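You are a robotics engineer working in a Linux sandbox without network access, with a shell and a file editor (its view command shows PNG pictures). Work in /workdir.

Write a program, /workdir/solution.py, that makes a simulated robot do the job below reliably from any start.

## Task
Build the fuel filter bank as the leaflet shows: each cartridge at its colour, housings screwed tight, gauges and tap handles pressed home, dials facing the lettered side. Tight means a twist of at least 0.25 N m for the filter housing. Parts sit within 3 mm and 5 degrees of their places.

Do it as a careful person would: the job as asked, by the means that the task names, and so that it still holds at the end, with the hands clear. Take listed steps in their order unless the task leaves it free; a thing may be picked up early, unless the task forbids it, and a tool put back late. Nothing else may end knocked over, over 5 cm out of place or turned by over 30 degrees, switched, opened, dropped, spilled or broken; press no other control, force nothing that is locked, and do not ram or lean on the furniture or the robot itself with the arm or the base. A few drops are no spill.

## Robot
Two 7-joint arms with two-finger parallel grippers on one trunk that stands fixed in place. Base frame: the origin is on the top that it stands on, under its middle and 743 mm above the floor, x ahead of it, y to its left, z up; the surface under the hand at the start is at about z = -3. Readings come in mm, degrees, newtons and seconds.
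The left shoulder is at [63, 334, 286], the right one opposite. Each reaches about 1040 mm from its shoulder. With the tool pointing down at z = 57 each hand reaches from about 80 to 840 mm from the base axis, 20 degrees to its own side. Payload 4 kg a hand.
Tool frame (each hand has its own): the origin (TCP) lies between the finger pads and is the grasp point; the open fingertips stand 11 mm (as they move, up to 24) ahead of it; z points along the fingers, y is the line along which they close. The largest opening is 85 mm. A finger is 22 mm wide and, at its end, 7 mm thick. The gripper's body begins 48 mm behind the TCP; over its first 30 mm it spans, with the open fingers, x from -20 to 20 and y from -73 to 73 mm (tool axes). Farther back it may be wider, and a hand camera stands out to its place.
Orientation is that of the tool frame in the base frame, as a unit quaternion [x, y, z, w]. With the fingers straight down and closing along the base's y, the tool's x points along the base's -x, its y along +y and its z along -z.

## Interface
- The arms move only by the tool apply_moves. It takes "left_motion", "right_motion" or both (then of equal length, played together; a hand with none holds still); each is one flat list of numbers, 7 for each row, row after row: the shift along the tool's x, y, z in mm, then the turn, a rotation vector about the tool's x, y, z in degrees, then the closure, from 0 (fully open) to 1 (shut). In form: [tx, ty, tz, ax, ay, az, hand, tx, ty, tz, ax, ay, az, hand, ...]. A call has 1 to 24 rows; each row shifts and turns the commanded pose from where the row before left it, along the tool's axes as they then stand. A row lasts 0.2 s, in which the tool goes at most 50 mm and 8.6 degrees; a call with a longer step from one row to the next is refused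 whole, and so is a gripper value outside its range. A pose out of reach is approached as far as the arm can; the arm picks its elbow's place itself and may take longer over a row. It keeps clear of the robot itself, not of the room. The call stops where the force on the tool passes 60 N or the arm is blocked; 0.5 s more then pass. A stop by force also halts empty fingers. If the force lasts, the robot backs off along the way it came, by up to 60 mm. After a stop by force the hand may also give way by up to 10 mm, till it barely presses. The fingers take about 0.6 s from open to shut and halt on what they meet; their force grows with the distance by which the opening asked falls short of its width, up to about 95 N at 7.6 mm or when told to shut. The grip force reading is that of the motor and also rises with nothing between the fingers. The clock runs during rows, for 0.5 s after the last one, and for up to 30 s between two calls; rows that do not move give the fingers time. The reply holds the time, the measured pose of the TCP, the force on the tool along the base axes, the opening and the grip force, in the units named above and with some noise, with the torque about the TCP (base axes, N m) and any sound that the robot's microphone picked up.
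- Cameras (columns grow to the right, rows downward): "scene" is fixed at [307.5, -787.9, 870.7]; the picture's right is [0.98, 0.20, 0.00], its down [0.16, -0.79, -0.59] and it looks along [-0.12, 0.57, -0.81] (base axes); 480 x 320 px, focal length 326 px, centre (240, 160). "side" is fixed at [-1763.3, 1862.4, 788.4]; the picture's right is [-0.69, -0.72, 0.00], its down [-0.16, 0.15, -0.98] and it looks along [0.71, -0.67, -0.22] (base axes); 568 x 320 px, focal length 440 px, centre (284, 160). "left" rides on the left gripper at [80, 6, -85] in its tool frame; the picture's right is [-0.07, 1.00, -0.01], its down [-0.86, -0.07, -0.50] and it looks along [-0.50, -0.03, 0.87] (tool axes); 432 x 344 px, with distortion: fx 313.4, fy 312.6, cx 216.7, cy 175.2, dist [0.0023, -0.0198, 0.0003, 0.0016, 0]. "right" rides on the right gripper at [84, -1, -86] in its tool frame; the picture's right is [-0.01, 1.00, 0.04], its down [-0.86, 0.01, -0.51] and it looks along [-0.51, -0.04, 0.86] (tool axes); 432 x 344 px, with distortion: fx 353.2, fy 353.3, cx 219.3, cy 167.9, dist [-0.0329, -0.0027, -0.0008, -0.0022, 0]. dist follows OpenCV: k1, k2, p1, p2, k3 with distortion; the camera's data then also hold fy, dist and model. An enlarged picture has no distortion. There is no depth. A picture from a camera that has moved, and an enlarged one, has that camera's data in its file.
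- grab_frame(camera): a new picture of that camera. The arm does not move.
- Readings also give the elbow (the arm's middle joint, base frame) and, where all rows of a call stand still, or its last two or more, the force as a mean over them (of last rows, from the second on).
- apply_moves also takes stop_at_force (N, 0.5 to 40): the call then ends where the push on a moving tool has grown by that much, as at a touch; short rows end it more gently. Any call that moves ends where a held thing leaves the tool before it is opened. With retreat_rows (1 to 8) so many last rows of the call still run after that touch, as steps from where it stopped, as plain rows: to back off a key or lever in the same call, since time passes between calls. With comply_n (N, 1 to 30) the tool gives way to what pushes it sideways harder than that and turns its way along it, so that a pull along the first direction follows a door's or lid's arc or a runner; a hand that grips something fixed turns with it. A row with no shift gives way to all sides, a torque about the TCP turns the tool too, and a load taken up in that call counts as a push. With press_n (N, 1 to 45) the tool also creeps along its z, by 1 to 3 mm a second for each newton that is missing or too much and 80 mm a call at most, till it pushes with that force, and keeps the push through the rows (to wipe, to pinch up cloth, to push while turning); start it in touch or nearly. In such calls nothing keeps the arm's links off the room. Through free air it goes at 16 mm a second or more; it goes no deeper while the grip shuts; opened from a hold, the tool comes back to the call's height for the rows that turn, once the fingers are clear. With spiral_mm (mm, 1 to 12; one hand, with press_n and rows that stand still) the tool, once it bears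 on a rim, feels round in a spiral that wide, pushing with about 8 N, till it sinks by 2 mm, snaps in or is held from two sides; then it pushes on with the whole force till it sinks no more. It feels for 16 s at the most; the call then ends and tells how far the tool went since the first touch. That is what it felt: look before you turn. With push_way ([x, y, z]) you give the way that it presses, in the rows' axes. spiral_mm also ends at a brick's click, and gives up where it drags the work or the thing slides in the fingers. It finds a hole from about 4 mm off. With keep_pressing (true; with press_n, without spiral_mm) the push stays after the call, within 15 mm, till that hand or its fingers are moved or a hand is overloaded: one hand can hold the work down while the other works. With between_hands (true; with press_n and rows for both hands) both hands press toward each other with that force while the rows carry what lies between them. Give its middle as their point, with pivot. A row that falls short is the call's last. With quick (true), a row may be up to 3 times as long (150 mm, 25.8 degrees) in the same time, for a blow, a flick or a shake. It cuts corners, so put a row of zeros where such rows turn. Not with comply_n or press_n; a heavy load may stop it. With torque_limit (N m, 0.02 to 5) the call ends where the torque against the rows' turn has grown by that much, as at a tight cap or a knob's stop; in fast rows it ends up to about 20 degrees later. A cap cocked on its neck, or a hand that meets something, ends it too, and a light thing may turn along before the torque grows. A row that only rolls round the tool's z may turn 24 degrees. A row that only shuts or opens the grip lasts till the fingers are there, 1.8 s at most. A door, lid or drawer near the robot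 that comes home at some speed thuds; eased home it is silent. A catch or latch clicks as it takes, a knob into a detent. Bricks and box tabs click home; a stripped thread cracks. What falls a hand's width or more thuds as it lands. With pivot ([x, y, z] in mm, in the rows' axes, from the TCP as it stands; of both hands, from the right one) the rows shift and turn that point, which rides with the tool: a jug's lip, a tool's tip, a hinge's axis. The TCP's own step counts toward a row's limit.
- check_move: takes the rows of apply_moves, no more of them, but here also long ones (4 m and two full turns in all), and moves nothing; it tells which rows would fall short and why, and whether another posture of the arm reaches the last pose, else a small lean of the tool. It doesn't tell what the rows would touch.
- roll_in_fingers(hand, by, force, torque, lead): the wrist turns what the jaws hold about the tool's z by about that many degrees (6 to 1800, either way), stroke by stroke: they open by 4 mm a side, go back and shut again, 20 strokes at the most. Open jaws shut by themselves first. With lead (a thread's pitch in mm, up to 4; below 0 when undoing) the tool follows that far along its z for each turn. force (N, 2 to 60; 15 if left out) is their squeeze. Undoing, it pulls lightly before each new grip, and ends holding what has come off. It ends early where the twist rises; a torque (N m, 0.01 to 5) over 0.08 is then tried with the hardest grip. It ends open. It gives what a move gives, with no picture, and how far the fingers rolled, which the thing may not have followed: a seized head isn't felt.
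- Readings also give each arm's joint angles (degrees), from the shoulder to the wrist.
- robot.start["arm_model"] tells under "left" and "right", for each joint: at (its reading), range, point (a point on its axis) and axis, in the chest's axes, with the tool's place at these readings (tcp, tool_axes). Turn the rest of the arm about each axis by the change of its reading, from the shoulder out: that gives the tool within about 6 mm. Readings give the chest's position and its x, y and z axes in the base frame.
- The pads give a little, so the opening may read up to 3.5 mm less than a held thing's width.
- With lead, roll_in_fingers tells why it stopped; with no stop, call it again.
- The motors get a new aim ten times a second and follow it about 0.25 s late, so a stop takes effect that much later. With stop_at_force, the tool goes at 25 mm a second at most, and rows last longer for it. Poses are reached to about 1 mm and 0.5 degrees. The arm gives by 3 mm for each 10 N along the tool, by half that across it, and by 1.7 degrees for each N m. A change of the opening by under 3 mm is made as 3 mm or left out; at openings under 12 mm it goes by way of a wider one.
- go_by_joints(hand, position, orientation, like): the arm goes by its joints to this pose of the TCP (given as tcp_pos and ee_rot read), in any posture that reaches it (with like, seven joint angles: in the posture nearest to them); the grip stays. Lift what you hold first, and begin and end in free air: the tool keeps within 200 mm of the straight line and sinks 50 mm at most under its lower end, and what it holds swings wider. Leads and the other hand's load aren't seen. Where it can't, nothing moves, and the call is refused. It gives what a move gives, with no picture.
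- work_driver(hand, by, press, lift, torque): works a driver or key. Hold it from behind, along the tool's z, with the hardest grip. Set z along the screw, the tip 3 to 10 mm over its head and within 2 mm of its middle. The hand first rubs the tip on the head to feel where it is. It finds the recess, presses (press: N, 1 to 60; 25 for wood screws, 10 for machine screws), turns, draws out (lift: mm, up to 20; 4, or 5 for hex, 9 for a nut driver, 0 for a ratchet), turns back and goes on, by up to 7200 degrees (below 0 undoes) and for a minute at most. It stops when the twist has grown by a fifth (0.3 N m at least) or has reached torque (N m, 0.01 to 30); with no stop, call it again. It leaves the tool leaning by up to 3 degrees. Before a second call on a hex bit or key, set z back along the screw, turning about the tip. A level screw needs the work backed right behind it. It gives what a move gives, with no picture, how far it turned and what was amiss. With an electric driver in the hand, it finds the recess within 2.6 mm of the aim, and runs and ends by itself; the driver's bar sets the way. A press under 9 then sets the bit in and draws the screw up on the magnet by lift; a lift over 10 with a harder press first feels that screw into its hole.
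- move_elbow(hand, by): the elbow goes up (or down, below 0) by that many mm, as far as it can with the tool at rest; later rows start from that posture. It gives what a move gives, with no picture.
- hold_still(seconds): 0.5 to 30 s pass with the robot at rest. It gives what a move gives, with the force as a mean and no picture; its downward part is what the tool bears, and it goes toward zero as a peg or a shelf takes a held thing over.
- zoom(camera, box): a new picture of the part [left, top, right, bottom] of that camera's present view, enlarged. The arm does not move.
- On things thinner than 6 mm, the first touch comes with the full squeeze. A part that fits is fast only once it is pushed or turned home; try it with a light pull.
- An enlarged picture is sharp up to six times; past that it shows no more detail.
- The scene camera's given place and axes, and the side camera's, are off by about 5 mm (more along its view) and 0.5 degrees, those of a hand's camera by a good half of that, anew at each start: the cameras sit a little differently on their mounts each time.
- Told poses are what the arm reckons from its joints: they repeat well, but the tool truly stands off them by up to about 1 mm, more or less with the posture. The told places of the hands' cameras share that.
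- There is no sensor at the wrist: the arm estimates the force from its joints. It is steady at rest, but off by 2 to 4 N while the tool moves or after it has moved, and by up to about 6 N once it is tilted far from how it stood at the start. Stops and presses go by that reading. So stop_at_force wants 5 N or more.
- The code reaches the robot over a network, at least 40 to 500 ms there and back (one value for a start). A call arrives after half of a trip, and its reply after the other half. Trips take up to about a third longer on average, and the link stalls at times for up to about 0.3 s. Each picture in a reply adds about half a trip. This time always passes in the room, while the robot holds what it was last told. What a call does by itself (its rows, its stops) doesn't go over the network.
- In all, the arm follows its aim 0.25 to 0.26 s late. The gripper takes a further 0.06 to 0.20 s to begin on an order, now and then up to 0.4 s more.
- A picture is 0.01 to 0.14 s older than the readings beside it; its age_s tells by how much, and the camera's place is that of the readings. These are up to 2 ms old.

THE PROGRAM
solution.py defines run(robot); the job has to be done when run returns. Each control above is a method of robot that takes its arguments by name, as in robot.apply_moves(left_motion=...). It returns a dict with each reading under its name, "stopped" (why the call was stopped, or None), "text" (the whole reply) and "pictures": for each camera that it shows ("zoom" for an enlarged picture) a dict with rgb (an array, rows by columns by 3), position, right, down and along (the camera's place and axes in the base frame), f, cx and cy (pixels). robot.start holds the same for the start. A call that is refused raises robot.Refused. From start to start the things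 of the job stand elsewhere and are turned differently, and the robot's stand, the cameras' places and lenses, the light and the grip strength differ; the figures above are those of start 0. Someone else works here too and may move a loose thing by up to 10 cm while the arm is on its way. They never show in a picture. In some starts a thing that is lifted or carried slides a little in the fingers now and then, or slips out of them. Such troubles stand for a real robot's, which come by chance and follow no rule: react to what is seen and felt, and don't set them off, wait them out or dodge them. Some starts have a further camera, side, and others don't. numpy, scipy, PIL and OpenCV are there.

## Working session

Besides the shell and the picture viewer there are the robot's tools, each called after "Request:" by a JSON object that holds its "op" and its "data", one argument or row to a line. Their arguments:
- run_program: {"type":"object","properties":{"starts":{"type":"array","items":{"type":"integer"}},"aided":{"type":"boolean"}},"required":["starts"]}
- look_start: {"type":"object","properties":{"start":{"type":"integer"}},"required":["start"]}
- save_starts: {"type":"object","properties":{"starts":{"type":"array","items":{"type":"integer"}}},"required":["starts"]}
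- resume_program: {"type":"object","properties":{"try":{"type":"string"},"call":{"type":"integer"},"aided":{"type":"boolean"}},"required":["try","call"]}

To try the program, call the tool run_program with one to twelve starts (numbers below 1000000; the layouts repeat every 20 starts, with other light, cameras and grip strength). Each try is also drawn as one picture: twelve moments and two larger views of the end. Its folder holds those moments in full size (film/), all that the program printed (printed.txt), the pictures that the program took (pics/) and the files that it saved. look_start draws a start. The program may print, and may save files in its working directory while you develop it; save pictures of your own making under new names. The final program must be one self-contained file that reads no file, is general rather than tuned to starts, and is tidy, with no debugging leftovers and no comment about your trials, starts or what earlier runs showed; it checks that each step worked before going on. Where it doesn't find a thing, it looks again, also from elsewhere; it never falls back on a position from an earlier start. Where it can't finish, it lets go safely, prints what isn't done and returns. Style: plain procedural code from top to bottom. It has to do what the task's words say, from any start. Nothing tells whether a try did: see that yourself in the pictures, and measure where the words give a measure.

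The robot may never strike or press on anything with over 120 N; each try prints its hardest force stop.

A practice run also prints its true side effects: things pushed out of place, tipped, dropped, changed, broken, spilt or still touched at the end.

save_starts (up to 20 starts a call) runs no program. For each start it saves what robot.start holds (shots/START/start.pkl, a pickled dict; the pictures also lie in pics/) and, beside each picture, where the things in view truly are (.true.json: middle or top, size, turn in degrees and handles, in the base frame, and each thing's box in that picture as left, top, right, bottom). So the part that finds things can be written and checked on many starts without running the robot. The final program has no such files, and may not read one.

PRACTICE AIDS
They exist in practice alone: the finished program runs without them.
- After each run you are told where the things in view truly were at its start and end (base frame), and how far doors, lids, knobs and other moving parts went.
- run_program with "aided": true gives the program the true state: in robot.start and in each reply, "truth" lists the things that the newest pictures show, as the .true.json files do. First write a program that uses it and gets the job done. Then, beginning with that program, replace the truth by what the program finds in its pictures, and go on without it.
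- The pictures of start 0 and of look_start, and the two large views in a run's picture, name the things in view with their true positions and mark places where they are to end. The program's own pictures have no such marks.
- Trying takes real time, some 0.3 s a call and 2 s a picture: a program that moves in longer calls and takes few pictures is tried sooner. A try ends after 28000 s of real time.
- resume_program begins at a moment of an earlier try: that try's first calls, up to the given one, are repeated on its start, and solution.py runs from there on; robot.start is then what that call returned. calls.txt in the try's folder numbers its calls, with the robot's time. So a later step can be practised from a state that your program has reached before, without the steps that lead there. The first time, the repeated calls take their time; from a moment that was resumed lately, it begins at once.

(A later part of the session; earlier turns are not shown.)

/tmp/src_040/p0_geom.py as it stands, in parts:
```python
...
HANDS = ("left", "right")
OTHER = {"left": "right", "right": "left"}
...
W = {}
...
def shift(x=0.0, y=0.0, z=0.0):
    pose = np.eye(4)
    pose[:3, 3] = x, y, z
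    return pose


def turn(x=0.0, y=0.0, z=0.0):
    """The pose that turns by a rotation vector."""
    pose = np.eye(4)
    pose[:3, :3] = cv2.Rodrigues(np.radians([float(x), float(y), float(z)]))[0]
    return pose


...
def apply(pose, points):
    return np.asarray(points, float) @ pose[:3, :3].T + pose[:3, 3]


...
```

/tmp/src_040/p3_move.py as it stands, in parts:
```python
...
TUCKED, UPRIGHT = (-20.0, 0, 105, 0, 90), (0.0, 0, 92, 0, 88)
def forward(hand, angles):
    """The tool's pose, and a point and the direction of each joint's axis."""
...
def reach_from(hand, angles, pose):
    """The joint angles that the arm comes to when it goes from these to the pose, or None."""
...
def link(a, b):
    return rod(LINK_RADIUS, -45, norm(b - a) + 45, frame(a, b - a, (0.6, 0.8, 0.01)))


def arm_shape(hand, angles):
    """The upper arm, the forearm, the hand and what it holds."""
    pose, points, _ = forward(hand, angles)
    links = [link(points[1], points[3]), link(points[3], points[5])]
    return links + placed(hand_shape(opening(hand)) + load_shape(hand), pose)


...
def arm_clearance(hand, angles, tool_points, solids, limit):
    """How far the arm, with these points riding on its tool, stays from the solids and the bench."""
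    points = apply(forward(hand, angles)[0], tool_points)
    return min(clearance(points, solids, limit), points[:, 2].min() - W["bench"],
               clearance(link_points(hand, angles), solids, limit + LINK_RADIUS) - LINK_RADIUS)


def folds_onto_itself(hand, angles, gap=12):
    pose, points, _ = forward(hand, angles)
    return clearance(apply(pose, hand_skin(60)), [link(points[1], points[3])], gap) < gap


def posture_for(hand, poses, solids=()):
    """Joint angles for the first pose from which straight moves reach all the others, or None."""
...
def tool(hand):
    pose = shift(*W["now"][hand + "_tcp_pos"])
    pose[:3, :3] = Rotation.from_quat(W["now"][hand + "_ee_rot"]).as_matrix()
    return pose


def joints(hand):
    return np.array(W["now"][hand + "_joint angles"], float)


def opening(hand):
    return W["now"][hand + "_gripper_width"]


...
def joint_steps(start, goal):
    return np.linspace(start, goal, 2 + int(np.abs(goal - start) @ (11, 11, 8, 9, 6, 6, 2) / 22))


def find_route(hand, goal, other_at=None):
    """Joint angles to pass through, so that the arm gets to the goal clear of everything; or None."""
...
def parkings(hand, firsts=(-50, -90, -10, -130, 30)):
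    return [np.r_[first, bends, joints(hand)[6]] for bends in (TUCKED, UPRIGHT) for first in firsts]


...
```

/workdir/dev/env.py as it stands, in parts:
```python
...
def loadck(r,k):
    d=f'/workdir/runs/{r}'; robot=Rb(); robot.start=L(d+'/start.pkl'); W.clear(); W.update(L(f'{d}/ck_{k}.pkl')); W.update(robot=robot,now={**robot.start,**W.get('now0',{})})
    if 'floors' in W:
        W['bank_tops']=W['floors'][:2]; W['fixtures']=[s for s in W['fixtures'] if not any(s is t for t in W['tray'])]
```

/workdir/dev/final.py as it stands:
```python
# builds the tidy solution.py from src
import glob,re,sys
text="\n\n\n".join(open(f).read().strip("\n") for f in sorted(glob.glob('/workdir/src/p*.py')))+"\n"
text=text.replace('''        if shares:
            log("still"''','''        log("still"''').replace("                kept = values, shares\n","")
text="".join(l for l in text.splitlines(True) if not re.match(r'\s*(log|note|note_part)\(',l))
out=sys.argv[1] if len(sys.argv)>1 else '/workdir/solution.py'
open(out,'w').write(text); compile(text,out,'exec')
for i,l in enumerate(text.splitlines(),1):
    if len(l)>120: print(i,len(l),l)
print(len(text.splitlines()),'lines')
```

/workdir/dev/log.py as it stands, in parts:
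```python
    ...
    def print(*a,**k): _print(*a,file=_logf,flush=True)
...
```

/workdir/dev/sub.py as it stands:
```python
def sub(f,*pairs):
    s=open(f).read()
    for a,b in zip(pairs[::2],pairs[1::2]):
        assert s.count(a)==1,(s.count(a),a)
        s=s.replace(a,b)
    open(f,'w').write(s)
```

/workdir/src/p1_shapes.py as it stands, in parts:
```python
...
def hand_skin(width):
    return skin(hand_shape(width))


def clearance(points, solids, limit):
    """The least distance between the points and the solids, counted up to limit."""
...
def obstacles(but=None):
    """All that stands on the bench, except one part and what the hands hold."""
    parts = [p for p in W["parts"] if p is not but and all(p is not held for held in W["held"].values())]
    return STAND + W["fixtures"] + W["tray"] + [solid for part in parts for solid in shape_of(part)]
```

Request:
{"op": "run_program", "data": {
  "starts": [108,110,112,113,115,124,126]
}}

```text
start 108: the program ran to its end; ended at 2893 s after 1454 calls; force stops 0; side effects: none; picture: runs/046_start108/film.png
truly, at the start (base frame, mm): seal ring middle [178.0, -240.0, 15.0], turned -74.0 degrees; core tube middle [344.0, -198.0, 40.0], turned -48.0 degrees; coarse cartridge middle [154.0, 498.0, 30.0], turned -96.0 degrees; end plug middle [458.0, -442.0, 9.0], turned -36.0 degrees; seal ring middle [200.0, -307.0, 15.0], turned -60.0 degrees; core tube middle [361.0, -259.0, 40.0], turned -143.0 degrees; medium cartridge middle [353.0, 344.0, 30.0], turned 176.0 degrees; end plug middle [283.0, -418.0, 9.0], turned 42.0 degrees; seal ring middle [223.0, -384.0, 15.0], turned -78.0 degrees; core tube middle [402.0, -330.0, 40.0], turned -4.0 degrees; fine cartridge middle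 [411.0, 218.0, 30.0], turned 94.0 degrees; end plug middle [446.0, -39.0, 9.0], turned -114.0 degrees; filter housing middle [467.0, 454.0, 48.0], turned -82.0 degrees; filter housing middle [489.0, 258.0, 20.0], turned 86.0 degrees; filter housing middle [394.0, 104.0, 20.0], turned 83.0 degrees; pressure gauge middle [513.0, -307.0, 5.0], turned 22.0 degrees
truly, at the end (base frame, mm): seal ring middle [296.0, -16.0, 33.0], turned 17.0 degrees; core tube middle [301.0, 66.0, 82.0], turned 41.0 degrees; coarse cartridge middle [306.0, 148.0, 82.0], turned -138.0 degrees; end plug middle [306.0, 149.0, 118.0], turned -19.0 degrees; medium cartridge middle [301.0, 67.0, 82.0], turned -172.0 degrees; end plug middle [301.0, 67.0, 118.0], turned 98.0 degrees; fine cartridge middle [295.0, -15.0, 82.0], turned 45.0 degrees; end plug middle [296.0, -17.0, 118.0], turned 37.0 degrees; filter housing middle [306.0, 148.0, 88.0], turned 77.0 degrees; filter housing middle [300.0, 66.0, 88.0], turned 56.0 degrees; filter housing middle [295.0, -16.0, 88.0], turned 71.0 degrees; pressure gauge middle [335.0, 207.0, 67.0], turned -93.0 degrees; red tap handle middle [283.0, 210.0, 57.0], turned -94.0 degrees; pressure gauge middle [317.0, -78.0, 67.0], turned -94.0 degrees; green tap handle middle [265.0, -75.0, 57.0], turned -94.0 degrees; filter parts board middle [285.0, -286.0, 9.0], turned -74.0 degrees
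Look: DROP ring [ 190. -235.  112.]
Setback with a ring: dropped.
Setback with a ring: the left hand missed the ring.
Look: DROP tube [ 315. -179.  104.]
Setback with a tube: dropped.
Look: DROP cartridge [156. 504.  95.]
Setback with a cartridge: dropped.
Look: DROP plug [465. -39.  95.]
Setback with a plug: dropped.
Setback with a plug: a part lies otherwise than it seemed.
Look: DROP housing [373.  67. 121.]
Setback with a housing: dropped.
Look: DROP handle [397. -37. 104.]
Setback with a handle: dropped.
Look: DROP gauge [ 528. -263.  103.]
Setback with a gauge: dropped.
The filter bank is built.
 wall 4317 MB 382

start 110: the program ran to its end; ended at 2903 s after 1350 calls; force stops 0; side effects: none; picture: runs/046_start110/film.png
truly, at the start (base frame, mm): seal ring middle [192.0, -142.0, 19.0], turned 109.0 degrees; core tube middle [366.0, -134.0, 44.0], turned 87.0 degrees; coarse cartridge middle [219.0, 487.0, 34.0], turned 16.0 degrees; end plug middle [355.0, -265.0, 23.0], turned 139.0 degrees; seal ring middle [207.0, -210.0, 19.0], turned -77.0 degrees; core tube middle [371.0, -200.0, 44.0], turned 161.0 degrees; medium cartridge middle [359.0, 334.0, 34.0], turned -3.0 degrees; end plug middle [400.0, 130.0, 13.0], turned -72.0 degrees; seal ring middle [215.0, -290.0, 19.0], turned 83.0 degrees; core tube middle [394.0, -288.0, 44.0], turned 47.0 degrees; fine cartridge middle [356.0, 465.0, 34.0], turned -59.0 degrees; end plug middle [428.0, -7.0, 13.0], turned 18.0 degrees; filter housing middle [348.0, 560.0, 25.0], turned 51.0 degrees; filter housing middle [486.0, 469.0, 25.0], turned -30.0 degrees; filter housing middle [396.0, 216.0, 25.0], turned 48.0 degrees; pressure gauge middle [424.0, -163.0, 16.0], turned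 85.0 degrees
truly, at the end (base frame, mm): seal ring middle [248.0, 235.0, 37.0], turned -167.0 degrees; core tube middle [249.0, 235.0, 86.0], turned 85.0 degrees; coarse cartridge middle [249.0, 234.0, 86.0], turned 22.0 degrees; end plug middle [255.0, 155.0, 122.0], turned 180.0 degrees; seal ring middle [255.0, 153.0, 37.0], turned -10.0 degrees; core tube middle [255.0, 154.0, 86.0], turned -112.0 degrees; medium cartridge middle [255.0, 154.0, 86.0], turned 3.0 degrees; seal ring middle [261.0, 72.0, 37.0], turned -157.0 degrees; core tube middle [261.0, 73.0, 86.0], turned 159.0 degrees; fine cartridge middle [261.0, 73.0, 86.0], turned -165.0 degrees; end plug middle [249.0, 236.0, 122.0], turned 83.0 degrees; filter housing middle [255.0, 154.0, 92.0], turned 15.0 degrees; filter housing middle [261.0, 73.0, 92.0], turned -14.0 degrees; filter housing middle [249.0, 235.0, 92.0], turned 7.0 degrees; pressure gauge middle [270.0, 297.0, 71.0], turned -86.0 degrees; red tap handle middle [219.0, 293.0, 61.0], turned -86.0 degrees
Look: DROP ring [ 217. -125.  120.]
Setback with a ring: dropped.
Look: DROP tube [ 345. -128.  108.]
Setback with a tube: dropped.
Look: DROP cartridge [345. 324.  99.]
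Setback with a cartridge: dropped.
Look: DROP plug [410. 102. 100.]
Setback with a plug: dropped.
Look: DROP housing [388. 627. 126.]
Setback with a housing: dropped.
Look: DROP handle [314. 408. 100.]
Setback with a handle: dropped.
Look: DROP gauge [ 538. -266.  108.]
Setback with a gauge: dropped.
The filter bank is built.
 wall 4304 MB 366

start 112: the program ran to its end; ended at 1341 s after 668 calls; force stops 0; side effects: none; picture: runs/046_start112/film.png
truly, at the start (base frame, mm): core tube middle [494.0, -316.0, 42.0], turned -72.0 degrees; coarse cartridge middle [343.0, 211.0, 33.0], turned -43.0 degrees; core tube middle [479.0, -377.0, 42.0], turned 139.0 degrees; medium cartridge middle [250.0, 341.0, 33.0], turned 99.0 degrees; core tube middle [454.0, -448.0, 42.0], turned -144.0 degrees; fine cartridge middle [360.0, 274.0, 33.0], turned 154.0 degrees; end plug middle [467.0, -246.0, 12.0], turned -102.0 degrees; filter housing middle [521.0, 397.0, 24.0], turned -51.0 degrees; filter housing middle [450.0, 251.0, 24.0], turned -138.0 degrees; filter housing middle [379.0, 114.0, 24.0], turned -117.0 degrees; pressure gauge middle [425.0, -284.0, 19.0], turned -64.0 degrees; red tap handle middle [132.0, 140.0, 7.0], turned 42.0 degrees; pressure gauge middle [516.0, -424.0, 13.0], turned -33.0 degrees; green tap handle middle [214.0, 201.0, 7.0], turned 1.0 degrees; filter parts board middle [380.0, -383.0, 13.0], turned -94.0 degrees; filter leaflet middle [601.0, -26.0, 127.0], turned -91.0 degrees
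truly, at the end (base frame, mm): core tube middle [560.0, -333.0, 8.0], turned -92.0 degrees; coarse cartridge middle [343.0, 211.0, 33.0], turned -43.0 degrees; seal ring middle [280.0, 3.0, 36.0], turned 175.0 degrees; core tube middle [280.0, 3.0, 82.0], turned -103.0 degrees; medium cartridge middle [250.0, 341.0, 33.0], turned 99.0 degrees; end plug middle [187.0, -306.0, 12.0], turned -52.0 degrees; core tube middle [287.0, -75.0, 82.0], turned -10.0 degrees; fine cartridge middle [360.0, 274.0, 33.0], turned 154.0 degrees; end plug middle [467.0, -246.0, 12.0], turned -102.0 degrees; filter housing middle [521.0, 397.0, 24.0], turned -51.0 degrees; filter housing middle [450.0, 251.0, 24.0], turned -138.0 degrees; filter housing middle [428.0, -8.0, 24.0], turned 0.0 degrees; pressure gauge middle [425.0, -284.0, 19.0], turned -64.0 degrees; red tap handle middle [132.0, 140.0, 7.0], turned 42.0 degrees; pressure gauge middle [517.0, -424.0, 13.0], turned -33.0 degrees; green tap handle middle [214.0, 201.0, 7.0], turned 1.0 degrees
Look: DROP ring [ 282. -361.  118.]
Setback with a ring: dropped.
Look: DROP tube [ 510. -344.  108.]
Setback with a tube: dropped.
Setback with a tube: a part is no longer where it was.
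Setback with a tube: a part is no longer where it was.
Setback with a tube: the left hand missed the tube.
Setback with a tube: the left hand missed the tube.
Setback with a tube: a part lies otherwise than it seemed.
Setback with a tube: a part lies otherwise than it seemed.
Setback with a tube: the left hand missed the tube.
Not done: tube, yellow cartridge, red cartridge, blue cartridge, plug, plug, plug, housing, housing, housing, red handle, green handle, gauge, gauge.
 wall 2167 MB 367

start 113: the program ran to its end; ended at 1662 s after 873 calls; force stops 0; side effects: none; picture: runs/046_start113/film.png
truly, at the start (base frame, mm): seal ring middle [235.0, -239.0, 12.0], turned -88.0 degrees; core tube middle [414.0, -253.0, 35.0], turned -92.0 degrees; coarse cartridge middle [176.0, 146.0, 26.0], turned -87.0 degrees; end plug middle [178.0, -25.0, 6.0], turned 102.0 degrees; seal ring middle [230.0, -303.0, 12.0], turned 87.0 degrees; core tube middle [422.0, -314.0, 35.0], turned 5.0 degrees; medium cartridge middle [378.0, 212.0, 26.0], turned 118.0 degrees; end plug middle [154.0, -404.0, 6.0], turned -154.0 degrees; seal ring middle [221.0, -379.0, 12.0], turned 61.0 degrees; core tube middle [405.0, -370.0, 35.0], turned -128.0 degrees; fine cartridge middle [270.0, 312.0, 26.0], turned -72.0 degrees; end plug middle [136.0, -180.0, 6.0], turned 126.0 degrees; filter housing middle [441.0, 402.0, 17.0], turned -149.0 degrees; filter housing middle [423.0, 277.0, 17.0], turned -64.0 degrees; filter housing middle [409.0, 126.0, 17.0], turned -131.0 degrees; pressure gauge middle [359.0, -317.0, 12.0], turned -125.0 degrees
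truly, at the end (base frame, mm): seal ring middle [274.0, 71.0, 29.0], turned -17.0 degrees; coarse cartridge middle [275.0, 71.0, 75.0], turned -70.0 degrees; end plug middle [275.0, 71.0, 109.0], turned 163.0 degrees; medium cartridge middle [276.0, -5.0, 75.0], turned 165.0 degrees; end plug middle [122.0, -333.0, 5.0], turned -167.0 degrees; fine cartridge middle [277.0, -81.0, 75.0], turned -156.0 degrees; end plug middle [276.0, -6.0, 109.0], turned -167.0 degrees; filter housing middle [441.0, 402.0, 17.0], turned -149.0 degrees; filter housing middle [423.0, 277.0, 17.0], turned -64.0 degrees; filter housing middle [409.0, 126.0, 17.0], turned -131.0 degrees; pressure gauge middle [359.0, -317.0, 12.0], turned -125.0 degrees; red tap handle middle [254.0, 234.0, 1.0], turned -63.0 degrees; pressure gauge middle [514.0, -442.0, 3.0], turned -132.0 degrees; green tap handle middle [150.0, 261.0, 1.0], turned -41.0 degrees; filter parts board middle [313.0, -314.0, 6.0], turned -95.0 degrees
Look: DROP ring [ 236. -250.  108.]
Setback with a ring: dropped.
Look: DROP tube [ 423. -275.  102.]
Setback with a tube: dropped.
Look: DROP cartridge [363. 225.  94.]
Setback with a cartridge: dropped.
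Setback with a cartridge: the right arm was stopped (stopped in row 7 (right hand): the held thing left the tool; the commanded pose is now the measured one).
Look: DROP plug [ 159. -419.   93.]
Setback with a plug: dropped.
Setback with a plug: none is to be found.
Not done: plug, housing, housing, housing, red handle, green handle, gauge, gauge.
 wall 2638 MB 357

start 115: the program ran to its end; ended at 3339 s after 1364 calls; force stops 0; side effects: none; picture: runs/046_start115/film.png
truly, at the start (base frame, mm): seal ring middle [233.0, -377.0, 16.0], turned 103.0 degrees; core tube middle [440.0, -327.0, 41.0], turned -21.0 degrees; coarse cartridge middle [305.0, 131.0, 31.0], turned 57.0 degrees; end plug middle [353.0, -549.0, 19.0], turned -177.0 degrees; seal ring middle [252.0, -455.0, 16.0], turned -63.0 degrees; core tube middle [446.0, -383.0, 41.0], turned -92.0 degrees; medium cartridge middle [410.0, 211.0, 31.0], turned 178.0 degrees; end plug middle [208.0, -353.0, 19.0], turned 97.0 degrees; seal ring middle [272.0, -527.0, 16.0], turned 99.0 degrees; core tube middle [460.0, -483.0, 41.0], turned -92.0 degrees; fine cartridge middle [284.0, 208.0, 31.0], turned 72.0 degrees; end plug middle [513.0, -378.0, 9.0], turned 34.0 degrees; filter housing middle [467.0, 371.0, 21.0], turned -115.0 degrees; filter housing middle [590.0, 249.0, 21.0], turned 155.0 degrees; filter housing middle [411.0, 84.0, 21.0], turned -131.0 degrees; pressure gauge middle [486.0, -290.0, 5.0], turned 66.0 degrees
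truly, at the end (base frame, mm): seal ring middle [283.0, 4.0, 34.0], turned -134.0 degrees; core tube middle [283.0, 4.0, 85.0], turned 61.0 degrees; coarse cartridge middle [283.0, 4.0, 85.0], turned 93.0 degrees; end plug middle [283.0, 5.0, 123.0], turned -85.0 degrees; seal ring middle [286.0, -81.0, 34.0], turned 47.0 degrees; core tube middle [286.0, -81.0, 85.0], turned 38.0 degrees; medium cartridge middle [286.0, -81.0, 85.0], turned -150.0 degrees; end plug middle [289.0, -165.0, 123.0], turned 27.0 degrees; seal ring middle [289.0, -167.0, 34.0], turned -171.0 degrees; core tube middle [289.0, -166.0, 85.0], turned 28.0 degrees; fine cartridge middle [289.0, -166.0, 85.0], turned 1.0 degrees; end plug middle [286.0, -82.0, 123.0], turned -20.0 degrees; filter housing middle [289.0, -166.0, 91.0], turned -166.0 degrees; filter housing middle [286.0, -81.0, 91.0], turned -163.0 degrees; filter housing middle [283.0, 4.0, 91.0], turned -165.0 degrees; pressure gauge middle [307.0, 68.0, 70.0], turned -87.0 degrees
Look: DROP ring [ 229. -371.  113.]
Setback with a ring: dropped.
Setback with a ring: a part is no longer where it was.
Look: DROP tube [ 464. -402.  105.]
Setback with a tube: dropped.
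Look: DROP cartridge [425. 217.  94.]
Setback with a cartridge: dropped.
Look: DROP plug [ 531. -380.   96.]
Setback with a plug: dropped.
Setback with a plug: a part lies otherwise than it seemed.
Look: DROP housing [546. 285. 123.]
Setback with a housing: dropped.
Setback with a handle: the right arm was stopped (stopped (right hand): the held thing left the tool; the commanded pose is now the measured one).
Look: DROP handle [514. -96. 101.]
Setback with a handle: dropped.
Look: DROP gauge [ 471. -262.  105.]
Setback with a gauge: dropped.
The filter bank is built.
 wall 4723 MB 368

start 124: the program ran to its end; ended at 2363 s after 1133 calls; force stops 0; side effects: none; picture: runs/046_start124/film.png
truly, at the start (base frame, mm): seal ring middle [219.0, -234.0, 11.0], turned -111.0 degrees; core tube middle [407.0, -232.0, 35.0], turned -11.0 degrees; coarse cartridge middle [299.0, 360.0, 25.0], turned -145.0 degrees; seal ring middle [210.0, -306.0, 11.0], turned 103.0 degrees; core tube middle [382.0, -304.0, 35.0], turned -143.0 degrees; medium cartridge middle [327.0, 445.0, 25.0], turned -91.0 degrees; end plug middle [430.0, -13.0, 4.0], turned 64.0 degrees; seal ring middle [200.0, -377.0, 11.0], turned 97.0 degrees; core tube middle [407.0, -391.0, 35.0], turned -101.0 degrees; fine cartridge middle [352.0, 241.0, 25.0], turned -35.0 degrees; end plug middle [432.0, -387.0, 4.0], turned -93.0 degrees; filter housing middle [458.0, 502.0, 16.0], turned 114.0 degrees; filter housing middle [422.0, 351.0, 16.0], turned 147.0 degrees; filter housing middle [414.0, 148.0, 16.0], turned 160.0 degrees; pressure gauge middle [473.0, -250.0, 1.0], turned 113.0 degrees; red tap handle middle [217.0, 369.0, -1.0], turned 137.0 degrees
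truly, at the end (base frame, mm): seal ring middle [263.0, 107.0, 28.0], turned -35.0 degrees; core tube middle [253.0, -52.0, 76.0], turned 122.0 degrees; coarse cartridge middle [262.0, 107.0, 76.0], turned -132.0 degrees; medium cartridge middle [258.0, 28.0, 76.0], turned -99.0 degrees; end plug middle [262.0, 107.0, 111.0], turned 115.0 degrees; seal ring middle [253.0, -51.0, 28.0], turned -138.0 degrees; fine cartridge middle [253.0, -52.0, 76.0], turned -89.0 degrees; end plug middle [258.0, 28.0, 111.0], turned -83.0 degrees; filter housing middle [253.0, -52.0, 81.0], turned -14.0 degrees; filter housing middle [258.0, 28.0, 81.0], turned -9.0 degrees; filter housing middle [262.0, 107.0, 81.0], turned -9.0 degrees; pressure gauge middle [473.0, -250.0, 1.0], turned 113.0 degrees; red tap handle middle [241.0, 168.0, 51.0], turned 86.0 degrees; pressure gauge middle [477.0, -321.0, 1.0], turned 97.0 degrees; green tap handle middle [224.0, -109.0, 51.0], turned 86.0 degrees; filter leaflet middle [615.0, 40.0, 129.0], turned -97.0 degrees
Look: DROP ring [ 199. -365.  107.]
Setback with a ring: dropped.
Look: DROP tube [ 416. -258.  100.]
Setback with a tube: dropped.
Look: DROP cartridge [368. 212.  90.]
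Setback with a cartridge: dropped.
Look: DROP plug [ 234. -477.   92.]
Setback with a plug: dropped.
Look: DROP housing [503. 466. 116.]
Setback with a housing: dropped.
Look: DROP handle [382. -14. 105.]
Setback with a handle: dropped.
Setback with a handle: a part lies otherwise than it seemed.
Setback with a handle: the hands cannot meet.
Setback with a gauge: the right arm has no clear way.
Setback with a gauge: the right arm has no clear way.
Setback with a gauge: the right arm has no clear way.
Setback with a gauge: the right arm has no clear way.
Setback with a gauge: the right arm has no clear way.
Setback with a gauge: the right arm has no clear way.
Setback with a gauge: the right arm has no clear way.
Setback with a gauge: the left arm has no clear way.
Setback with a gauge: the left arm has no clear way.
Setback with a gauge: the right arm has no clear way.
Not done: gauge, gauge.
 wall 3764 MB 337

start 126: the program ran to its end; ended at 1060 s after 520 calls; force stops 0; side effects: none; picture: runs/046_start126/film.png
truly, at the start (base frame, mm): seal ring middle [108.0, -58.0, 15.0], turned -49.0 degrees; core tube middle [273.0, 59.0, 39.0], turned -115.0 degrees; coarse cartridge middle [288.0, 812.0, 29.0], turned -143.0 degrees; end plug middle [521.0, 21.0, 8.0], turned -64.0 degrees; seal ring middle [145.0, -114.0, 15.0], turned -73.0 degrees; core tube middle [283.0, -18.0, 39.0], turned -109.0 degrees; medium cartridge middle [360.0, 671.0, 29.0], turned -12.0 degrees; end plug middle [471.0, 146.0, 8.0], turned 103.0 degrees; seal ring middle [185.0, -182.0, 15.0], turned -68.0 degrees; core tube middle [330.0, -75.0, 39.0], turned -146.0 degrees; fine cartridge middle [405.0, 575.0, 29.0], turned 65.0 degrees; end plug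 middle [439.0, -191.0, 8.0], turned -123.0 degrees; filter housing middle [525.0, 752.0, 20.0], turned -136.0 degrees; filter housing middle [504.0, 623.0, 20.0], turned -164.0 degrees; filter housing middle [494.0, 521.0, 20.0], turned -7.0 degrees; pressure gauge middle [207.0, -3.0, 15.0], turned -55.0 degrees
truly, at the end (base frame, mm): seal ring middle [284.0, 225.0, 32.0], turned -75.0 degrees; core tube middle [294.0, 386.0, 80.0], turned -59.0 degrees; coarse cartridge middle [288.0, 812.0, 29.0], turned -143.0 degrees; end plug middle [521.0, 21.0, 8.0], turned -64.0 degrees; seal ring middle [290.0, 305.0, 32.0], turned -151.0 degrees; core tube middle [289.0, 306.0, 80.0], turned -41.0 degrees; medium cartridge middle [360.0, 671.0, 29.0], turned -12.0 degrees; end plug middle [471.0, 146.0, 8.0], turned 103.0 degrees; seal ring middle [294.0, 385.0, 32.0], turned 102.0 degrees; core tube middle [308.0, -49.0, 39.0], turned -153.0 degrees; fine cartridge middle [405.0, 575.0, 29.0], turned 65.0 degrees; end plug middle [439.0, -191.0, 8.0], turned -123.0 degrees; filter housing middle [525.0, 752.0, 20.0], turned -136.0 degrees; filter housing middle [504.0, 623.0, 20.0], turned -164.0 degrees; filter housing middle [494.0, 521.0, 20.0], turned -7.0 degrees; pressure gauge middle [209.0, -5.0, 15.0], turned -54.0 degrees
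Look: DROP ring [138. -45. 114.]
Setback with a ring: dropped.
Setback with a ring: the right hand missed the ring.
Setback with a ring: the right hand missed the ring.
Setback with a ring: a part lies otherwise than it seemed.
Look: DROP tube [308. -48. 103.]
Setback with a tube: dropped.
Setback with a tube: a part is no longer where it was.
Setback with a tube: a part is no longer where it was.
Setback with a tube: a part is no longer where it was.
Setback with a tube: a part is no longer where it was.
Setback with a tube: a part is no longer where it was.
Setback with a tube: a part is no longer where it was.
Setback with a tube: a part is no longer where it was.
Setback with a tube: a part is no longer where it was.
Setback with a tube: a part is no longer where it was.
Not done: tube, yellow cartridge, red cartridge, blue cartridge, plug, plug, plug, housing, housing, housing, red handle, green handle, gauge, gauge.
 wall 1803 MB 357
```

```bash
cd /workdir && python3 dev/final.py
```

```text
2221 lines
```

```bash
cd /workdir; sed -n 225,324p src/p3_move.py; sed -n 80,125p src/p3_move.py; grep -n -A22 "SEAT 17" runs/046_start124/log.txt | cut -c1-150; grep -n -B8 "hands cannot meet" runs/046_start124/log.txt | cut -c1-150
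```

```text
def joint_steps(start, goal):
    return np.linspace(start, goal, 2 + int(np.abs(goal - start) @ (11, 11, 8, 9, 6, 6, 2) / 22))


def find_route(hand, goal, other_at=None):
    """Joint angles to pass through, so that the arm gets to the goal clear of everything; or None."""
    start = joints(hand)
    solids = obstacles() + arm_shape(OTHER[hand], joints(OTHER[hand]) if other_at is None else other_at)
    points = np.vstack([hand_skin(round(opening(hand)))] + [skin([solid]) for solid in load_shape(hand)])
    gaps = [arm_clearance(hand, end, points, solids, 32) for end in (start, goal)]
    if gaps[1] < 1:
        return None
    room = min(gaps) - 0.2 * abs(min(gaps)) - 0.5
    sides = []
    for end in (start, goal):
        pose = forward(hand, end)[0]
        near = [reach_from(hand, end, away) for away in (pose @ shift(z=-90), shift(z=130) @ pose)]
        tucked = np.r_[np.clip(end[0] - end[2], -160, 160), TUCKED, end[6]]
        sides.append([angles for angles in near if angles is not None] + [tucked])
    stops = [start] + sides[0] + sides[1][::-1] + [goal]

    @functools.cache
    def is_free(a, b, gap):
        return all(arm_clearance(hand, angles, points, solids, 32) > gap and not folds_onto_itself(hand, angles)
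                   for angles in joint_steps(stops[a], stops[b])[1:-1])

    routes = [(0, *between, len(stops) - 1) for count in range(len(stops) - 1)
              for between in itertools.combinations(range(1, len(stops) - 1), count)]
    routes.sort(key=lambda route: sum(norm(stops[a] - stops[b]) + 15 for a, b in zip(route, route[1:])))
    for gap, route in itertools.product((room, min(room, 12)), routes):
        if all(is_free(a, b, gap) for a, b in zip(route, route[1:])):
            return [stops[i] for i in route[1:]]
    return None


def go_leg(hand, goal, halvings=3):
    """Goes to these joint angles. A leg that the robot declines is halved, and a short one is made by rows."""
    pose = forward(hand, goal)[0]
    try:
        stopped = call("go_by_joints", hand=hand, position=pose[:3, 3].tolist(), like=goal.tolist(),
                       orientation=Rotation.from_matrix(pose[:3, :3]).as_quat().tolist())["stopped"]
        W["aim"][hand] = tool(hand) if stopped else pose
    except Refusal:
        if halvings:
            go_leg(hand, (joints(hand) + goal) / 2, halvings - 1)
            return go_leg(hand, goal, halvings - 1)
        stopped = glide(hand, pose)
        if apart(tool(hand), pose) > 5:
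            raise
    require(not stopped, f"the {hand} arm was stopped ({stopped})")


def swing(hand, goal):
    """Goes straight in joint space, in legs that are short enough to keep the tool near a straight line."""
    way = np.array([forward(hand, angles)[0][:3, 3] for angles in np.linspace(joints(hand), goal, 9)])
    bulge = max(norm(way - np.linspace(way[0], way[-1], 9)).max(), 4 * (way[[0, -1], 2].min() - way[:, 2].min()))
    for angles in np.linspace(joints(hand), goal, 2 + int(np.sqrt(bulge / 120)))[1:]:
        go_leg(hand, angles)


def follow(hand, route):
    """Takes the arm along a route. Tells whether there was one and the robot agreed to it."""
    try:
        for angles in route or ():
            swing(hand, angles)
    except Refusal:
        return False
    return bool(route)


def parkings(hand, firsts=(-50, -90, -10, -130, 30)):
    return [np.r_[first, bends, joints(hand)[6]] for bends in (TUCKED, UPRIGHT) for first in firsts]


def make_room(hand, postures, wanted=80):
    """Tucks the other arm away if it is nearer than wanted to any of these postures of this one."""
    other = OTHER[hand]
    solids = [solid for angles in postures for solid in arm_shape(hand, angles)]

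    def gap(angles):
        return arm_clearance(other, angles, hand_skin(round(opening(other))), solids, wanted)

    if not W["held"][other] and gap(joints(other)) < wanted:
        for goal in sorted(parkings(other), key=gap, reverse=True):
            if gap(goal) < gap(joints(other)) + 5 or follow(other, find_route(other, goal)):
                return


def travel(hand, goal, then=()):
    """Takes the arm to these joint angles, with room for the straight moves that follow. Tells whether it could."""
    ahead = [goal] + [angles for pose in then if (angles := reach_from(hand, goal, pose)) is not None]
    make_room(hand, ahead + list(np.linspace(joints(hand), goal, 6)[1:-1]))
    other, route = OTHER[hand], find_route(hand, goal)
    for parked in () if route or W["held"][other] else parkings(other):
        if find_route(hand, goal, parked) and follow(other, find_route(other, parked)):
            return follow(hand, find_route(hand, goal, parked))
    return follow(hand, route)


# ---------------------------------------------------------------- looking
def load_shape(hand):
    part = W["held"][hand]
    return shape_of(part, part["in_hand"]) if part else []


def arm_clearance(hand, angles, tool_points, solids, limit):
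    """How far the arm, with these points riding on its tool, stays from the solids and the bench."""
    points = apply(forward(hand, angles)[0], tool_points)
    return min(clearance(points, solids, limit), points[:, 2].min() - W["bench"],
               clearance(link_points(hand, angles), solids, limit + LINK_RADIUS) - LINK_RADIUS)


def folds_onto_itself(hand, angles, gap=12):
    pose, points, _ = forward(hand, angles)
    return clearance(apply(pose, hand_skin(60)), [link(points[1], points[3])], gap) < gap


def posture_for(hand, poses, solids=()):
    """Joint angles for the first pose from which straight moves reach all the others, or None."""
    solids = STAND + W["fixtures"] + list(solids)
    for angles in rough_postures(hand, poses[0])[:6]:
        chain = []
        for pose in poses:
            angles = reach_from(hand, angles, pose)
            if angles is None or clearance(link_points(hand, angles), solids, 99) < LINK_RADIUS + 25:
                break
            if folds_onto_itself(hand, angles, 20):
                break
            chain.append(angles)
        else:
            return chain[0]
    return None


# ---------------------------------------------------------------- moving

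STILL = np.zeros(6)


class Setback(Exception):
    """A step did not work out."""


class Refusal(Setback):
    """The robot would not do a call."""

1266:SEAT 17 ('gauge', None) wall 3473
1267-CHECKPOINT 17 call 1127
1268-   #1128 t2289.9 apply r  p[409.7, -92.6, 130.8] F[-1.5, 0.2, 1.1] M[-0.23, -0.24, -0.29] w48.4 g0.0  
1269-   #1129 t2291.6 go_by l  p[223.2, -109.6, 238.1] F[0.4, -2.0, 1.3] M[0.44, 0.08, -0.02] w0.0 g37.3  
1270-   #1130 t2295.1 go_by l  p[397.3, 272.1, 349.5] F[0.5, -1.2, -0.2] M[0.21, -0.03, 0.01] w0.0 g37.8  
1271-   #1131 t2298.5 go_by l  p[186.8, 479.7, 400.8] F[1.8, -1.5, 0.7] M[0.29, 0.39, -0.03] w0.0 g37.8  
1272-Setback with a gauge: the right arm has no clear way.
1273-Setback with a gauge: the right arm has no clear way.
1274-Setback with a gauge: the right arm has no clear way.
1275-Setback with a gauge: the right arm has no clear way.
1276-Setback with a gauge: the right arm has no clear way.
1277-   #1132 t2329.8 apply r  p[409.7, -92.6, 130.7] F[-0.8, 0.4, 0.7] M[-0.22, -0.23, -0.18] w24.5 g0.1  
1278-Setback with a gauge: the right arm has no clear way.
1279-Setback with a gauge: the right arm has no clear way.
1280-Setback with a gauge: the left arm has no clear way.
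1281-Setback with a gauge: the left arm has no clear way.
1282-Setback with a gauge: the right arm has no clear way.
1283-   #1133 t2362.7 go_by l  p[256.5, 328.6, 400.3] F[1.0, -0.3, 0.1] M[0.13, 0.35, -0.15] w0.0 g37.6  
1284-Not done: gauge, gauge.
1184-   #1051 t2128.5 apply r {'stop_at_force': 8} p[409.0, -45.0, 45.5] F[-1.8, 0.0, -0.2] M[0.04, -0.32, -0.1] w60.5 g0.0  
1185-   #1052 t2130.5 apply r {'stop_at_force': 8} p[408.6, -45.6, 15.3] F[-1.6, 2.8, -0.8] M[-0.28, -0.25, -0.13] w60.5 g0.0  
1186-   #1053 t2131.4 apply r  p[409.2, -45.2, 15.9] F[-1.7, 2.6, -0.9] M[-0.25, -0.27, -0.13] w60.5 g0.0  
1187-   #1054 t2132.6 hold_ r {'seconds': 0.5} p[409.1, -45.2, 15.8] F[-1.8, 2.8, -0.9] M[-0.28, -0.27, -0.11] w60.5 g0.2  
1188-   #1055 t2133.8 apply r  p[409.1, -45.2, 15.8] F[-1.7, 2.4, -0.7] M[-0.21, -0.28, -0.13] w44.5 g41.7  
1189-   #1056 t2135.8 apply r  p[409.1, -45.2, 115.8] F[-0.6, 0.1, -1.1] M[0.01, -0.14, -0.29] w44.5 g42.0  
1190-   #1057 t2137.0 hold_ r {'seconds': 0.5} p[409.1, -45.3, 115.6] F[-0.8, 0.6, -0.9] M[-0.05, -0.12, -0.25] w44.5 g41.4  
1191-  FIT in hand [-0.3   0.18  0.1   0.1   0.98  0.16  0.    0.    0.  ] [0.98]
1192:Setback with a handle: the hands cannot meet.
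```

```bash
cd /workdir && sed -n 1193,1265p runs/046_start124/log.txt | grep " r \|Setback\|REFUSED" | grep -v hold_ | cut -c1-130; cat > dev/t_stuck.py <<'EOF'
exec(open('/workdir/dev/env.py').read())
loadck('046_start124',17)
h='right'; q=joints(h); print(q, np.round(tool(h),2)); print(W['now']['left_joint angles'] if 'left_joint angles' in W['now'] else '')
other=parkings('left')[0]
solids=obstacles()+arm_shape('left',other); pts=hand_skin(round(opening(h)))
print('gap',arm_clearance(h,q,pts,solids,32))
pose,points,_=forward(h,q); print('fold',clearance(apply(pose,hand_skin(60)),[link(points[1],points[3])],99))
for name,away in (('back',pose@shift(z=-90)),('up',shift(z=130)@pose)):
    a=reach_from(h,q,away); print(name,None if a is None else np.round(a))
    if a is not None: print([(round(arm_clearance(h,x,pts,solids,32)),folds_onto_itself(h,x)) for x in joint_steps(q,a)])
for g in parkings(h)[:2]: print(find_route(h,g,other))
t=np.r_[np.clip(q[0]-q[2],-160,160),TUCKED,q[6]]; print(np.round(t)); print([(round(arm_clearance(h,x,pts,solids,32)),int(folds_onto_itself(h,x))) for x in joint_steps(q,t)[::5]])
EOF
python3 dev/t_stuck.py; sed -n 1,62p src/p3_move.py
```

```text
   #1060 t2162.6 go_by r  p[399.7, 2.6, 76.6] F[-2.5, 0.7, 0.6] M[0.03, -0.6, -0.13] w44.5 g41.4  
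   #1061 t2166.2 apply r {'stop_at_force': 8} p[400.0, 2.8, 15.9] F[-1.8, 1.8, 0.7] M[-0.1, -0.33, -0.21] w44.5 g41.4 STOP stopped
   #1062 t2167.4 apply r  p[400.0, 2.7, 15.8] F[-2.1, 1.8, 0.1] M[-0.12, -0.36, -0.21] w56.3 g0.1  
   #1063 t2169.0 apply r  p[399.9, 3.5, 76.5] F[-0.9, 0.2, -1.3] M[0.11, -0.16, -0.09] w56.3 g0.0  
   #1064 t2170.6 apply r  p[399.8, 3.9, 75.8] F[-0.8, 0.1, -1.5] M[0.13, -0.16, -0.1] w52.4 g0.0  
   #1065 t2171.5 go_by r  p[400.3, 2.3, 75.6] F[-3.2, 1.6, -0.1] M[-0.07, -0.44, -0.17] w52.4 g0.1  
   #1066 t2172.6 apply r  p[400.1, 2.4, 75.6] F[-2.9, 1.5, 0.0] M[-0.05, -0.41, -0.18] w60.5 g0.0  
   #1070 t2176.5 apply r {'stop_at_force': 8} p[400.1, 2.2, 45.3] F[-1.7, 1.6, 1.1] M[-0.25, -0.27, -0.09] w60.5 g0.1  
   #1071 t2178.6 apply r {'stop_at_force': 8} p[400.2, 3.1, 15.3] F[-3.3, 1.1, -0.1] M[-0.22, -0.56, -0.05] w60.5 g0.0  
   #1072 t2179.4 apply r  p[400.2, 3.2, 15.7] F[-3.3, 1.0, -0.1] M[-0.23, -0.55, -0.05] w60.5 g0.1  
   #1074 t2181.4 apply r  p[400.0, 1.7, 15.6] F[-2.7, 1.8, -0.3] M[-0.3, -0.51, -0.09] w60.5 g0.1  
   #1076 t2183.4 apply r  p[400.1, 2.1, 15.6] F[-1.0, 0.8, -0.5] M[-0.04, -0.29, -0.14] w60.5 g0.0  
   #1078 t2185.8 apply r  p[399.8, 2.6, 15.5] F[-1.1, 1.0, -0.3] M[-0.05, -0.29, -0.13] w44.5 g41.6  
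   #1079 t2187.9 apply r  p[399.9, 2.7, 115.9] F[-1.6, -0.9, 0.6] M[0.29, -0.28, -0.1] w44.5 g41.5  
   #1082 t2194.4 go_by r  p[197.6, -190.1, 400.3] F[-1.5, 2.0, 0.6] M[-0.22, -0.3, -0.09] w44.5 g41.4  
   #1083 t2200.5 go_by r  p[605.5, -116.4, 305.0] F[-1.7, -0.7, -0.5] M[0.22, -0.46, -0.02] w44.5 g41.7  
   #1084 t2206.4 go_by r  p[409.7, -32.8, 260.4] F[-0.2, -0.9, 1.7] M[-0.22, -0.21, -0.07] w44.5 g41.6  
   #1085 t2208.2 go_by r  p[410.1, -32.4, 131.0] F[-1.0, -0.4, 1.8] M[-0.34, -0.3, -0.3] w44.5 g41.4  
   #1098 t2227.6 apply r  p[410.1, -32.5, 130.5] F[-1.2, 0.3, 1.8] M[-0.33, -0.31, -0.33] w56.3 g0.0  
   #1099 t2229.1 apply r  p[409.7, -92.7, 130.8] F[-1.0, 0.3, 0.9] M[-0.21, -0.24, -0.2] w56.3 g0.0  
[-10.5  67.6   1.7 118.5 100.9 -90.  -15.1] [[  0.36   0.93   0.   409.7 ]
 [  0.01  -0.01   1.   -92.6 ]
 [  0.93  -0.36  -0.01 130.8 ]
 [  0.     0.     0.     1.  ]]
[68.5, 31.2, -1.4, 95.8, 0.9, 53.0, 23.7]
gap 32
fold 99
back [-19.  67.   7. 114. 112. -96. -18.]
[(32, False), (32, False), (32, False), (32, False), (32, False), (32, False), (32, False), (32, False), (32, False), (32, False), (32, False), (32, False), (32, False), (32, False), (32, False)]
up [-11.  47.   2. 124. 101. -93. -30.]
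[(32, False), (32, False), (32, False), (32, False), (32, False), (32, False), (32, False), (32, False), (32, False), (32, False), (32, False), (32, False), (32, False), (32, False), (32, False), (32, False)]
None
None
[-12. -20.   0. 105.   0.  90. -15.]
[(32, 0), (32, 0), (1, 0), (-15, 0), (-30, 0), (-23, 0), (-19, 0), (4, 0), (32, 0), (32, 0), (32, 0), (32, 0), (32, 0), (32, 0), (32, 0), (32, 0), (32, 0), (32, 0), (32, 0), (32, 0), (32, 0), (32, 0), (32, 0), (32, 0), (32, 0), (32, 0)]
# ---------------------------------------------------------------- the arms' geometry

UPPER_ARM, FOREARM, WRIST_TO_TCP, LINK_RADIUS = 420.8, 314.3, 309.6, 50.0
JOINT_MARGINS = np.array([8, 6, 8, 2.5, 8, 5, 6])

# Joints 2 to 6 of an arm that is drawn in.
TUCKED, UPRIGHT = (-20.0, 0, 105, 0, 90), (0.0, 0, 92, 0, 88)


def forward(hand, angles):
    """The tool's pose, and a point and the direction of each joint's axis."""
    model = W["robot"].start["arm_model"][hand]
    pose, points, axes = shift(*W["robot"].start["chest position"]), [], []
    for point, axis, angle in zip(np.array(model["point"]), np.array(model["axis"]), angles - np.array(model["at"])):
        points.append(apply(pose, point))
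        axes.append(pose[:3, :3] @ axis)
        step = turn(*axis * angle)
        step[:3, 3] = point - step[:3, :3] @ point
        pose = pose @ step
    return pose @ frame(model["tcp"], model["tool_axes"][2], model["tool_axes"][0]), np.array(points), np.array(axes)


def within_limits(hand, angles, share=1.0):
    low, high = np.array(W["robot"].start["arm_model"][hand]["range"]).T
    return bool(np.all((angles > low + share * JOINT_MARGINS) & (angles < high - share * JOINT_MARGINS)))


def reach_from(hand, angles, pose):
    """The joint angles that the arm comes to when it goes from these to the pose, or None."""
    for _ in range(25):
        now, points, axes = forward(hand, angles)
        miss = np.r_[pose[:3, 3] - now[:3, 3], 300 * np.radians(turn_of(pose @ inv(now)))]
        if norm(miss) < 0.3:
            return angles if within_limits(hand, angles) else None
        slope = np.vstack([np.cross(axes, now[:3, 3] - points).T, 300 * axes.T])
        change = np.degrees(slope.T @ np.linalg.solve(slope @ slope.T + 25 * np.eye(6), miss))
        angles = angles + change * min(1, 12 / np.abs(change).max())
    return None


def rough_postures(hand, pose):
    """Joint angles that about reach the pose with the elbow up, the easiest first."""
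    span = pose[:3, 3] - WRIST_TO_TCP * pose[:3, 2] - SHOULDERS[hand]
    if not 240 < norm(span) < UPPER_ARM + FOREARM - 12:
        return []
    side = 1 if hand == "left" else -1
    out = (UPPER_ARM ** 2 - FOREARM ** 2 + span @ span) / (2 * norm(span))
    found = []
    for swivel, lean, flip in itertools.product(range(-60, 61, 12), (1, -1), (1, -1)):
        elbow = apply(frame((0, 0, 0), span, UP) @ turn(z=swivel), (np.sqrt(UPPER_ARM ** 2 - out ** 2), 0, out))
        angles, axes = [], np.eye(4)
        for limb, sign in ((unit(elbow), lean), (unit(span - elbow), 1), (pose[:3, 2], flip)):
            local = limb @ axes[:3, :3]
            angles += [heading(sign * local), sign * np.degrees(np.arccos(np.clip(local[2], -1, 1)))]
            axes = axes @ turn(z=angles[-2]) @ turn(y=angles[-1])
        angles = np.array(angles + [heading(-pose[:3, 0] @ axes[:3, :3])]) * (-side, 1, side, 1, side, 1, side)
        if within_limits(hand, angles, 0.0):
            cramped = max(0, 25 - abs(angles[5])) + 12 * (flip < 0) + max(0, abs(angles[6]) - 150)
            found.append((abs(swivel) + 0.3 * (abs(angles[2]) + abs(angles[4])) + 2 * cramped, angles))
    return [angles for _, angles in sorted(found, key=lambda item: item[0])]
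```

```bash
cd /workdir && grep -c REFUSED runs/04[06]*/log.txt runs/033*/log.txt | tr '\n' ' '; cat > dev/t_stuck2.py <<'EOF'
exec(open('/workdir/dev/env.py').read())
import time
rng=np.random.default_rng(0); bad=n=0; t=time.time()
for run in sys.argv[1:]:
    loadck(run,17); W['held']={h:None for h in HANDS}; k=0
    while k<40:
        h=HANDS[rng.integers(2)]
        pose=shift(rng.uniform(150,520),rng.uniform(-300,300),rng.uniform(60,280))@turn(z=rng.uniform(0,360))@turn(y=180-rng.uniform(30,110))@turn(z=rng.uniform(0,360))
        q=posture_for(h,[pose])
        if q is None: continue
        W['now'][OTHER[h]+'_joint angles']=parkings(OTHER[h])[0].tolist()
        if arm_clearance(h,q,hand_skin(round(opening(h))),obstacles()+arm_shape(OTHER[h],joints(OTHER[h])),32)<20: continue
        W['now'][h+'_joint angles']=q.tolist(); k+=1; n+=1
        if not any(find_route(h,g) for g in parkings(h)[:3]): bad+=1; print(run,h,np.round(q),np.round(pose[:3,3]),np.round(pose[:3,2],1))
print(bad,n,time.time()-t)
EOF
python3 dev/t_stuck2.py 046_start124 040_start106 040_start119
python3 - <<'EOF'
exec(open('dev/sub.py').read())
sub('src/p3_move.py','''        tucked = np.r_[np.clip(end[0] - end[2], -160, 160), TUCKED, end[6]]
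        sides.append([angles for angles in near if angles is not None] + [tucked])
''','''        first = np.clip(end[0] - end[2], -160, 160)
        raised, tucked = np.r_[first, UPRIGHT[:3], end[4:]], np.r_[first, TUCKED, end[6]]
        sides.append([angles for angles in near if angles is not None] + [raised, tucked])
''')
EOF
python3 dev/t_stuck.py | sed -n 12,16p | cut -c1-300; python3 dev/t_stuck2.py 046_start124 040_start106 040_start119
```

```text
runs/040_start103/log.txt:0 runs/040_start106/log.txt:1 runs/040_start109/log.txt:0 runs/040_start111/log.txt:7 runs/040_start116/log.txt:0 runs/040_start117/log.txt:0 runs/040_start118/log.txt:3 runs/040_start119/log.txt:3 runs/046_start108/log.txt:3 runs/046_start110/log.txt:3 runs/046_start112/log.txt:0 runs/046_start113/log.txt:0 runs/046_start115/log.txt:0 runs/046_start124/log.txt:0 runs/046_start126/log.txt:0 runs/033_start52/log.txt:0 runs/033_start53/log.txt:0 runs/033_start54/log.txt:1 runs/033_start56/log.txt:0 runs/033_start57/log.txt:0 runs/033_start58/log.txt:0 runs/033_start64/log.txt:0 runs/033_start65/log.txt:0 runs/033_start71/log.txt:4 040_start119 right [ 34.  41.  -0.  65. -36.  68. -60.] [482. 161. 255.] [-0.2  0.5 -0.8]
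040_start119 right [ 42.  42.   0.  81. -51.  64. -85.] [332. 214. 209.] [-0.4  0.6 -0.7]
040_start119 right [ 55.  28.   0. 131. 117.  34. 129.] [462. -34. 155.] [ 0.7  0.1 -0.7]
040_start119 right [ 27.  57.   0.  95. -21.  84. -71.] [ 247. -113.   75.] [-0.8 -0.  -0.5]
4 120 21.767712354660034
[array([-12.2,   0. ,   0. ,  92. , 100.9, -90. , -15.1]), array([-50. , -20. ,   0. , 105. ,   0. ,  90. , -15.1])]
[array([-12.2,   0. ,   0. ,  92. , 100.9, -90. , -15.1]), array([-12.2, -20. ,   0. , 105. ,   0. ,  90. , -15.1]), array([-90. , -20. ,   0. , 105. ,   0. ,  90. , -15.1])]
[-12. -20.   0. 105.   0.  90. -15.]
[(32, 0), (32, 0), (1, 0), (-15, 0), (-30, 0), (-23, 0), (-19, 0), (4, 0), (32, 0), (32, 0), (32, 0), (32, 0), (32, 0), (32, 0), (32, 0), (32, 0), (32, 0), (32, 0), (32, 0), (32, 0), (32, 0), (32, 0), (32, 0), (32, 0), (32, 0), (32, 0)]
040_start119 right [ 34.  41.  -0.  65. -36.  68. -60.] [482. 161. 255.] [-0.2  0.5 -0.8]
040_start119 right [ 42.  42.   0.  81. -51.  64. -85.] [332. 214. 209.] [-0.4  0.6 -0.7]
040_start119 right [ 27.  57.   0.  95. -21.  84. -71.] [ 247. -113.   75.] [-0.8 -0.  -0.5]
3 120 22.515672206878662
```

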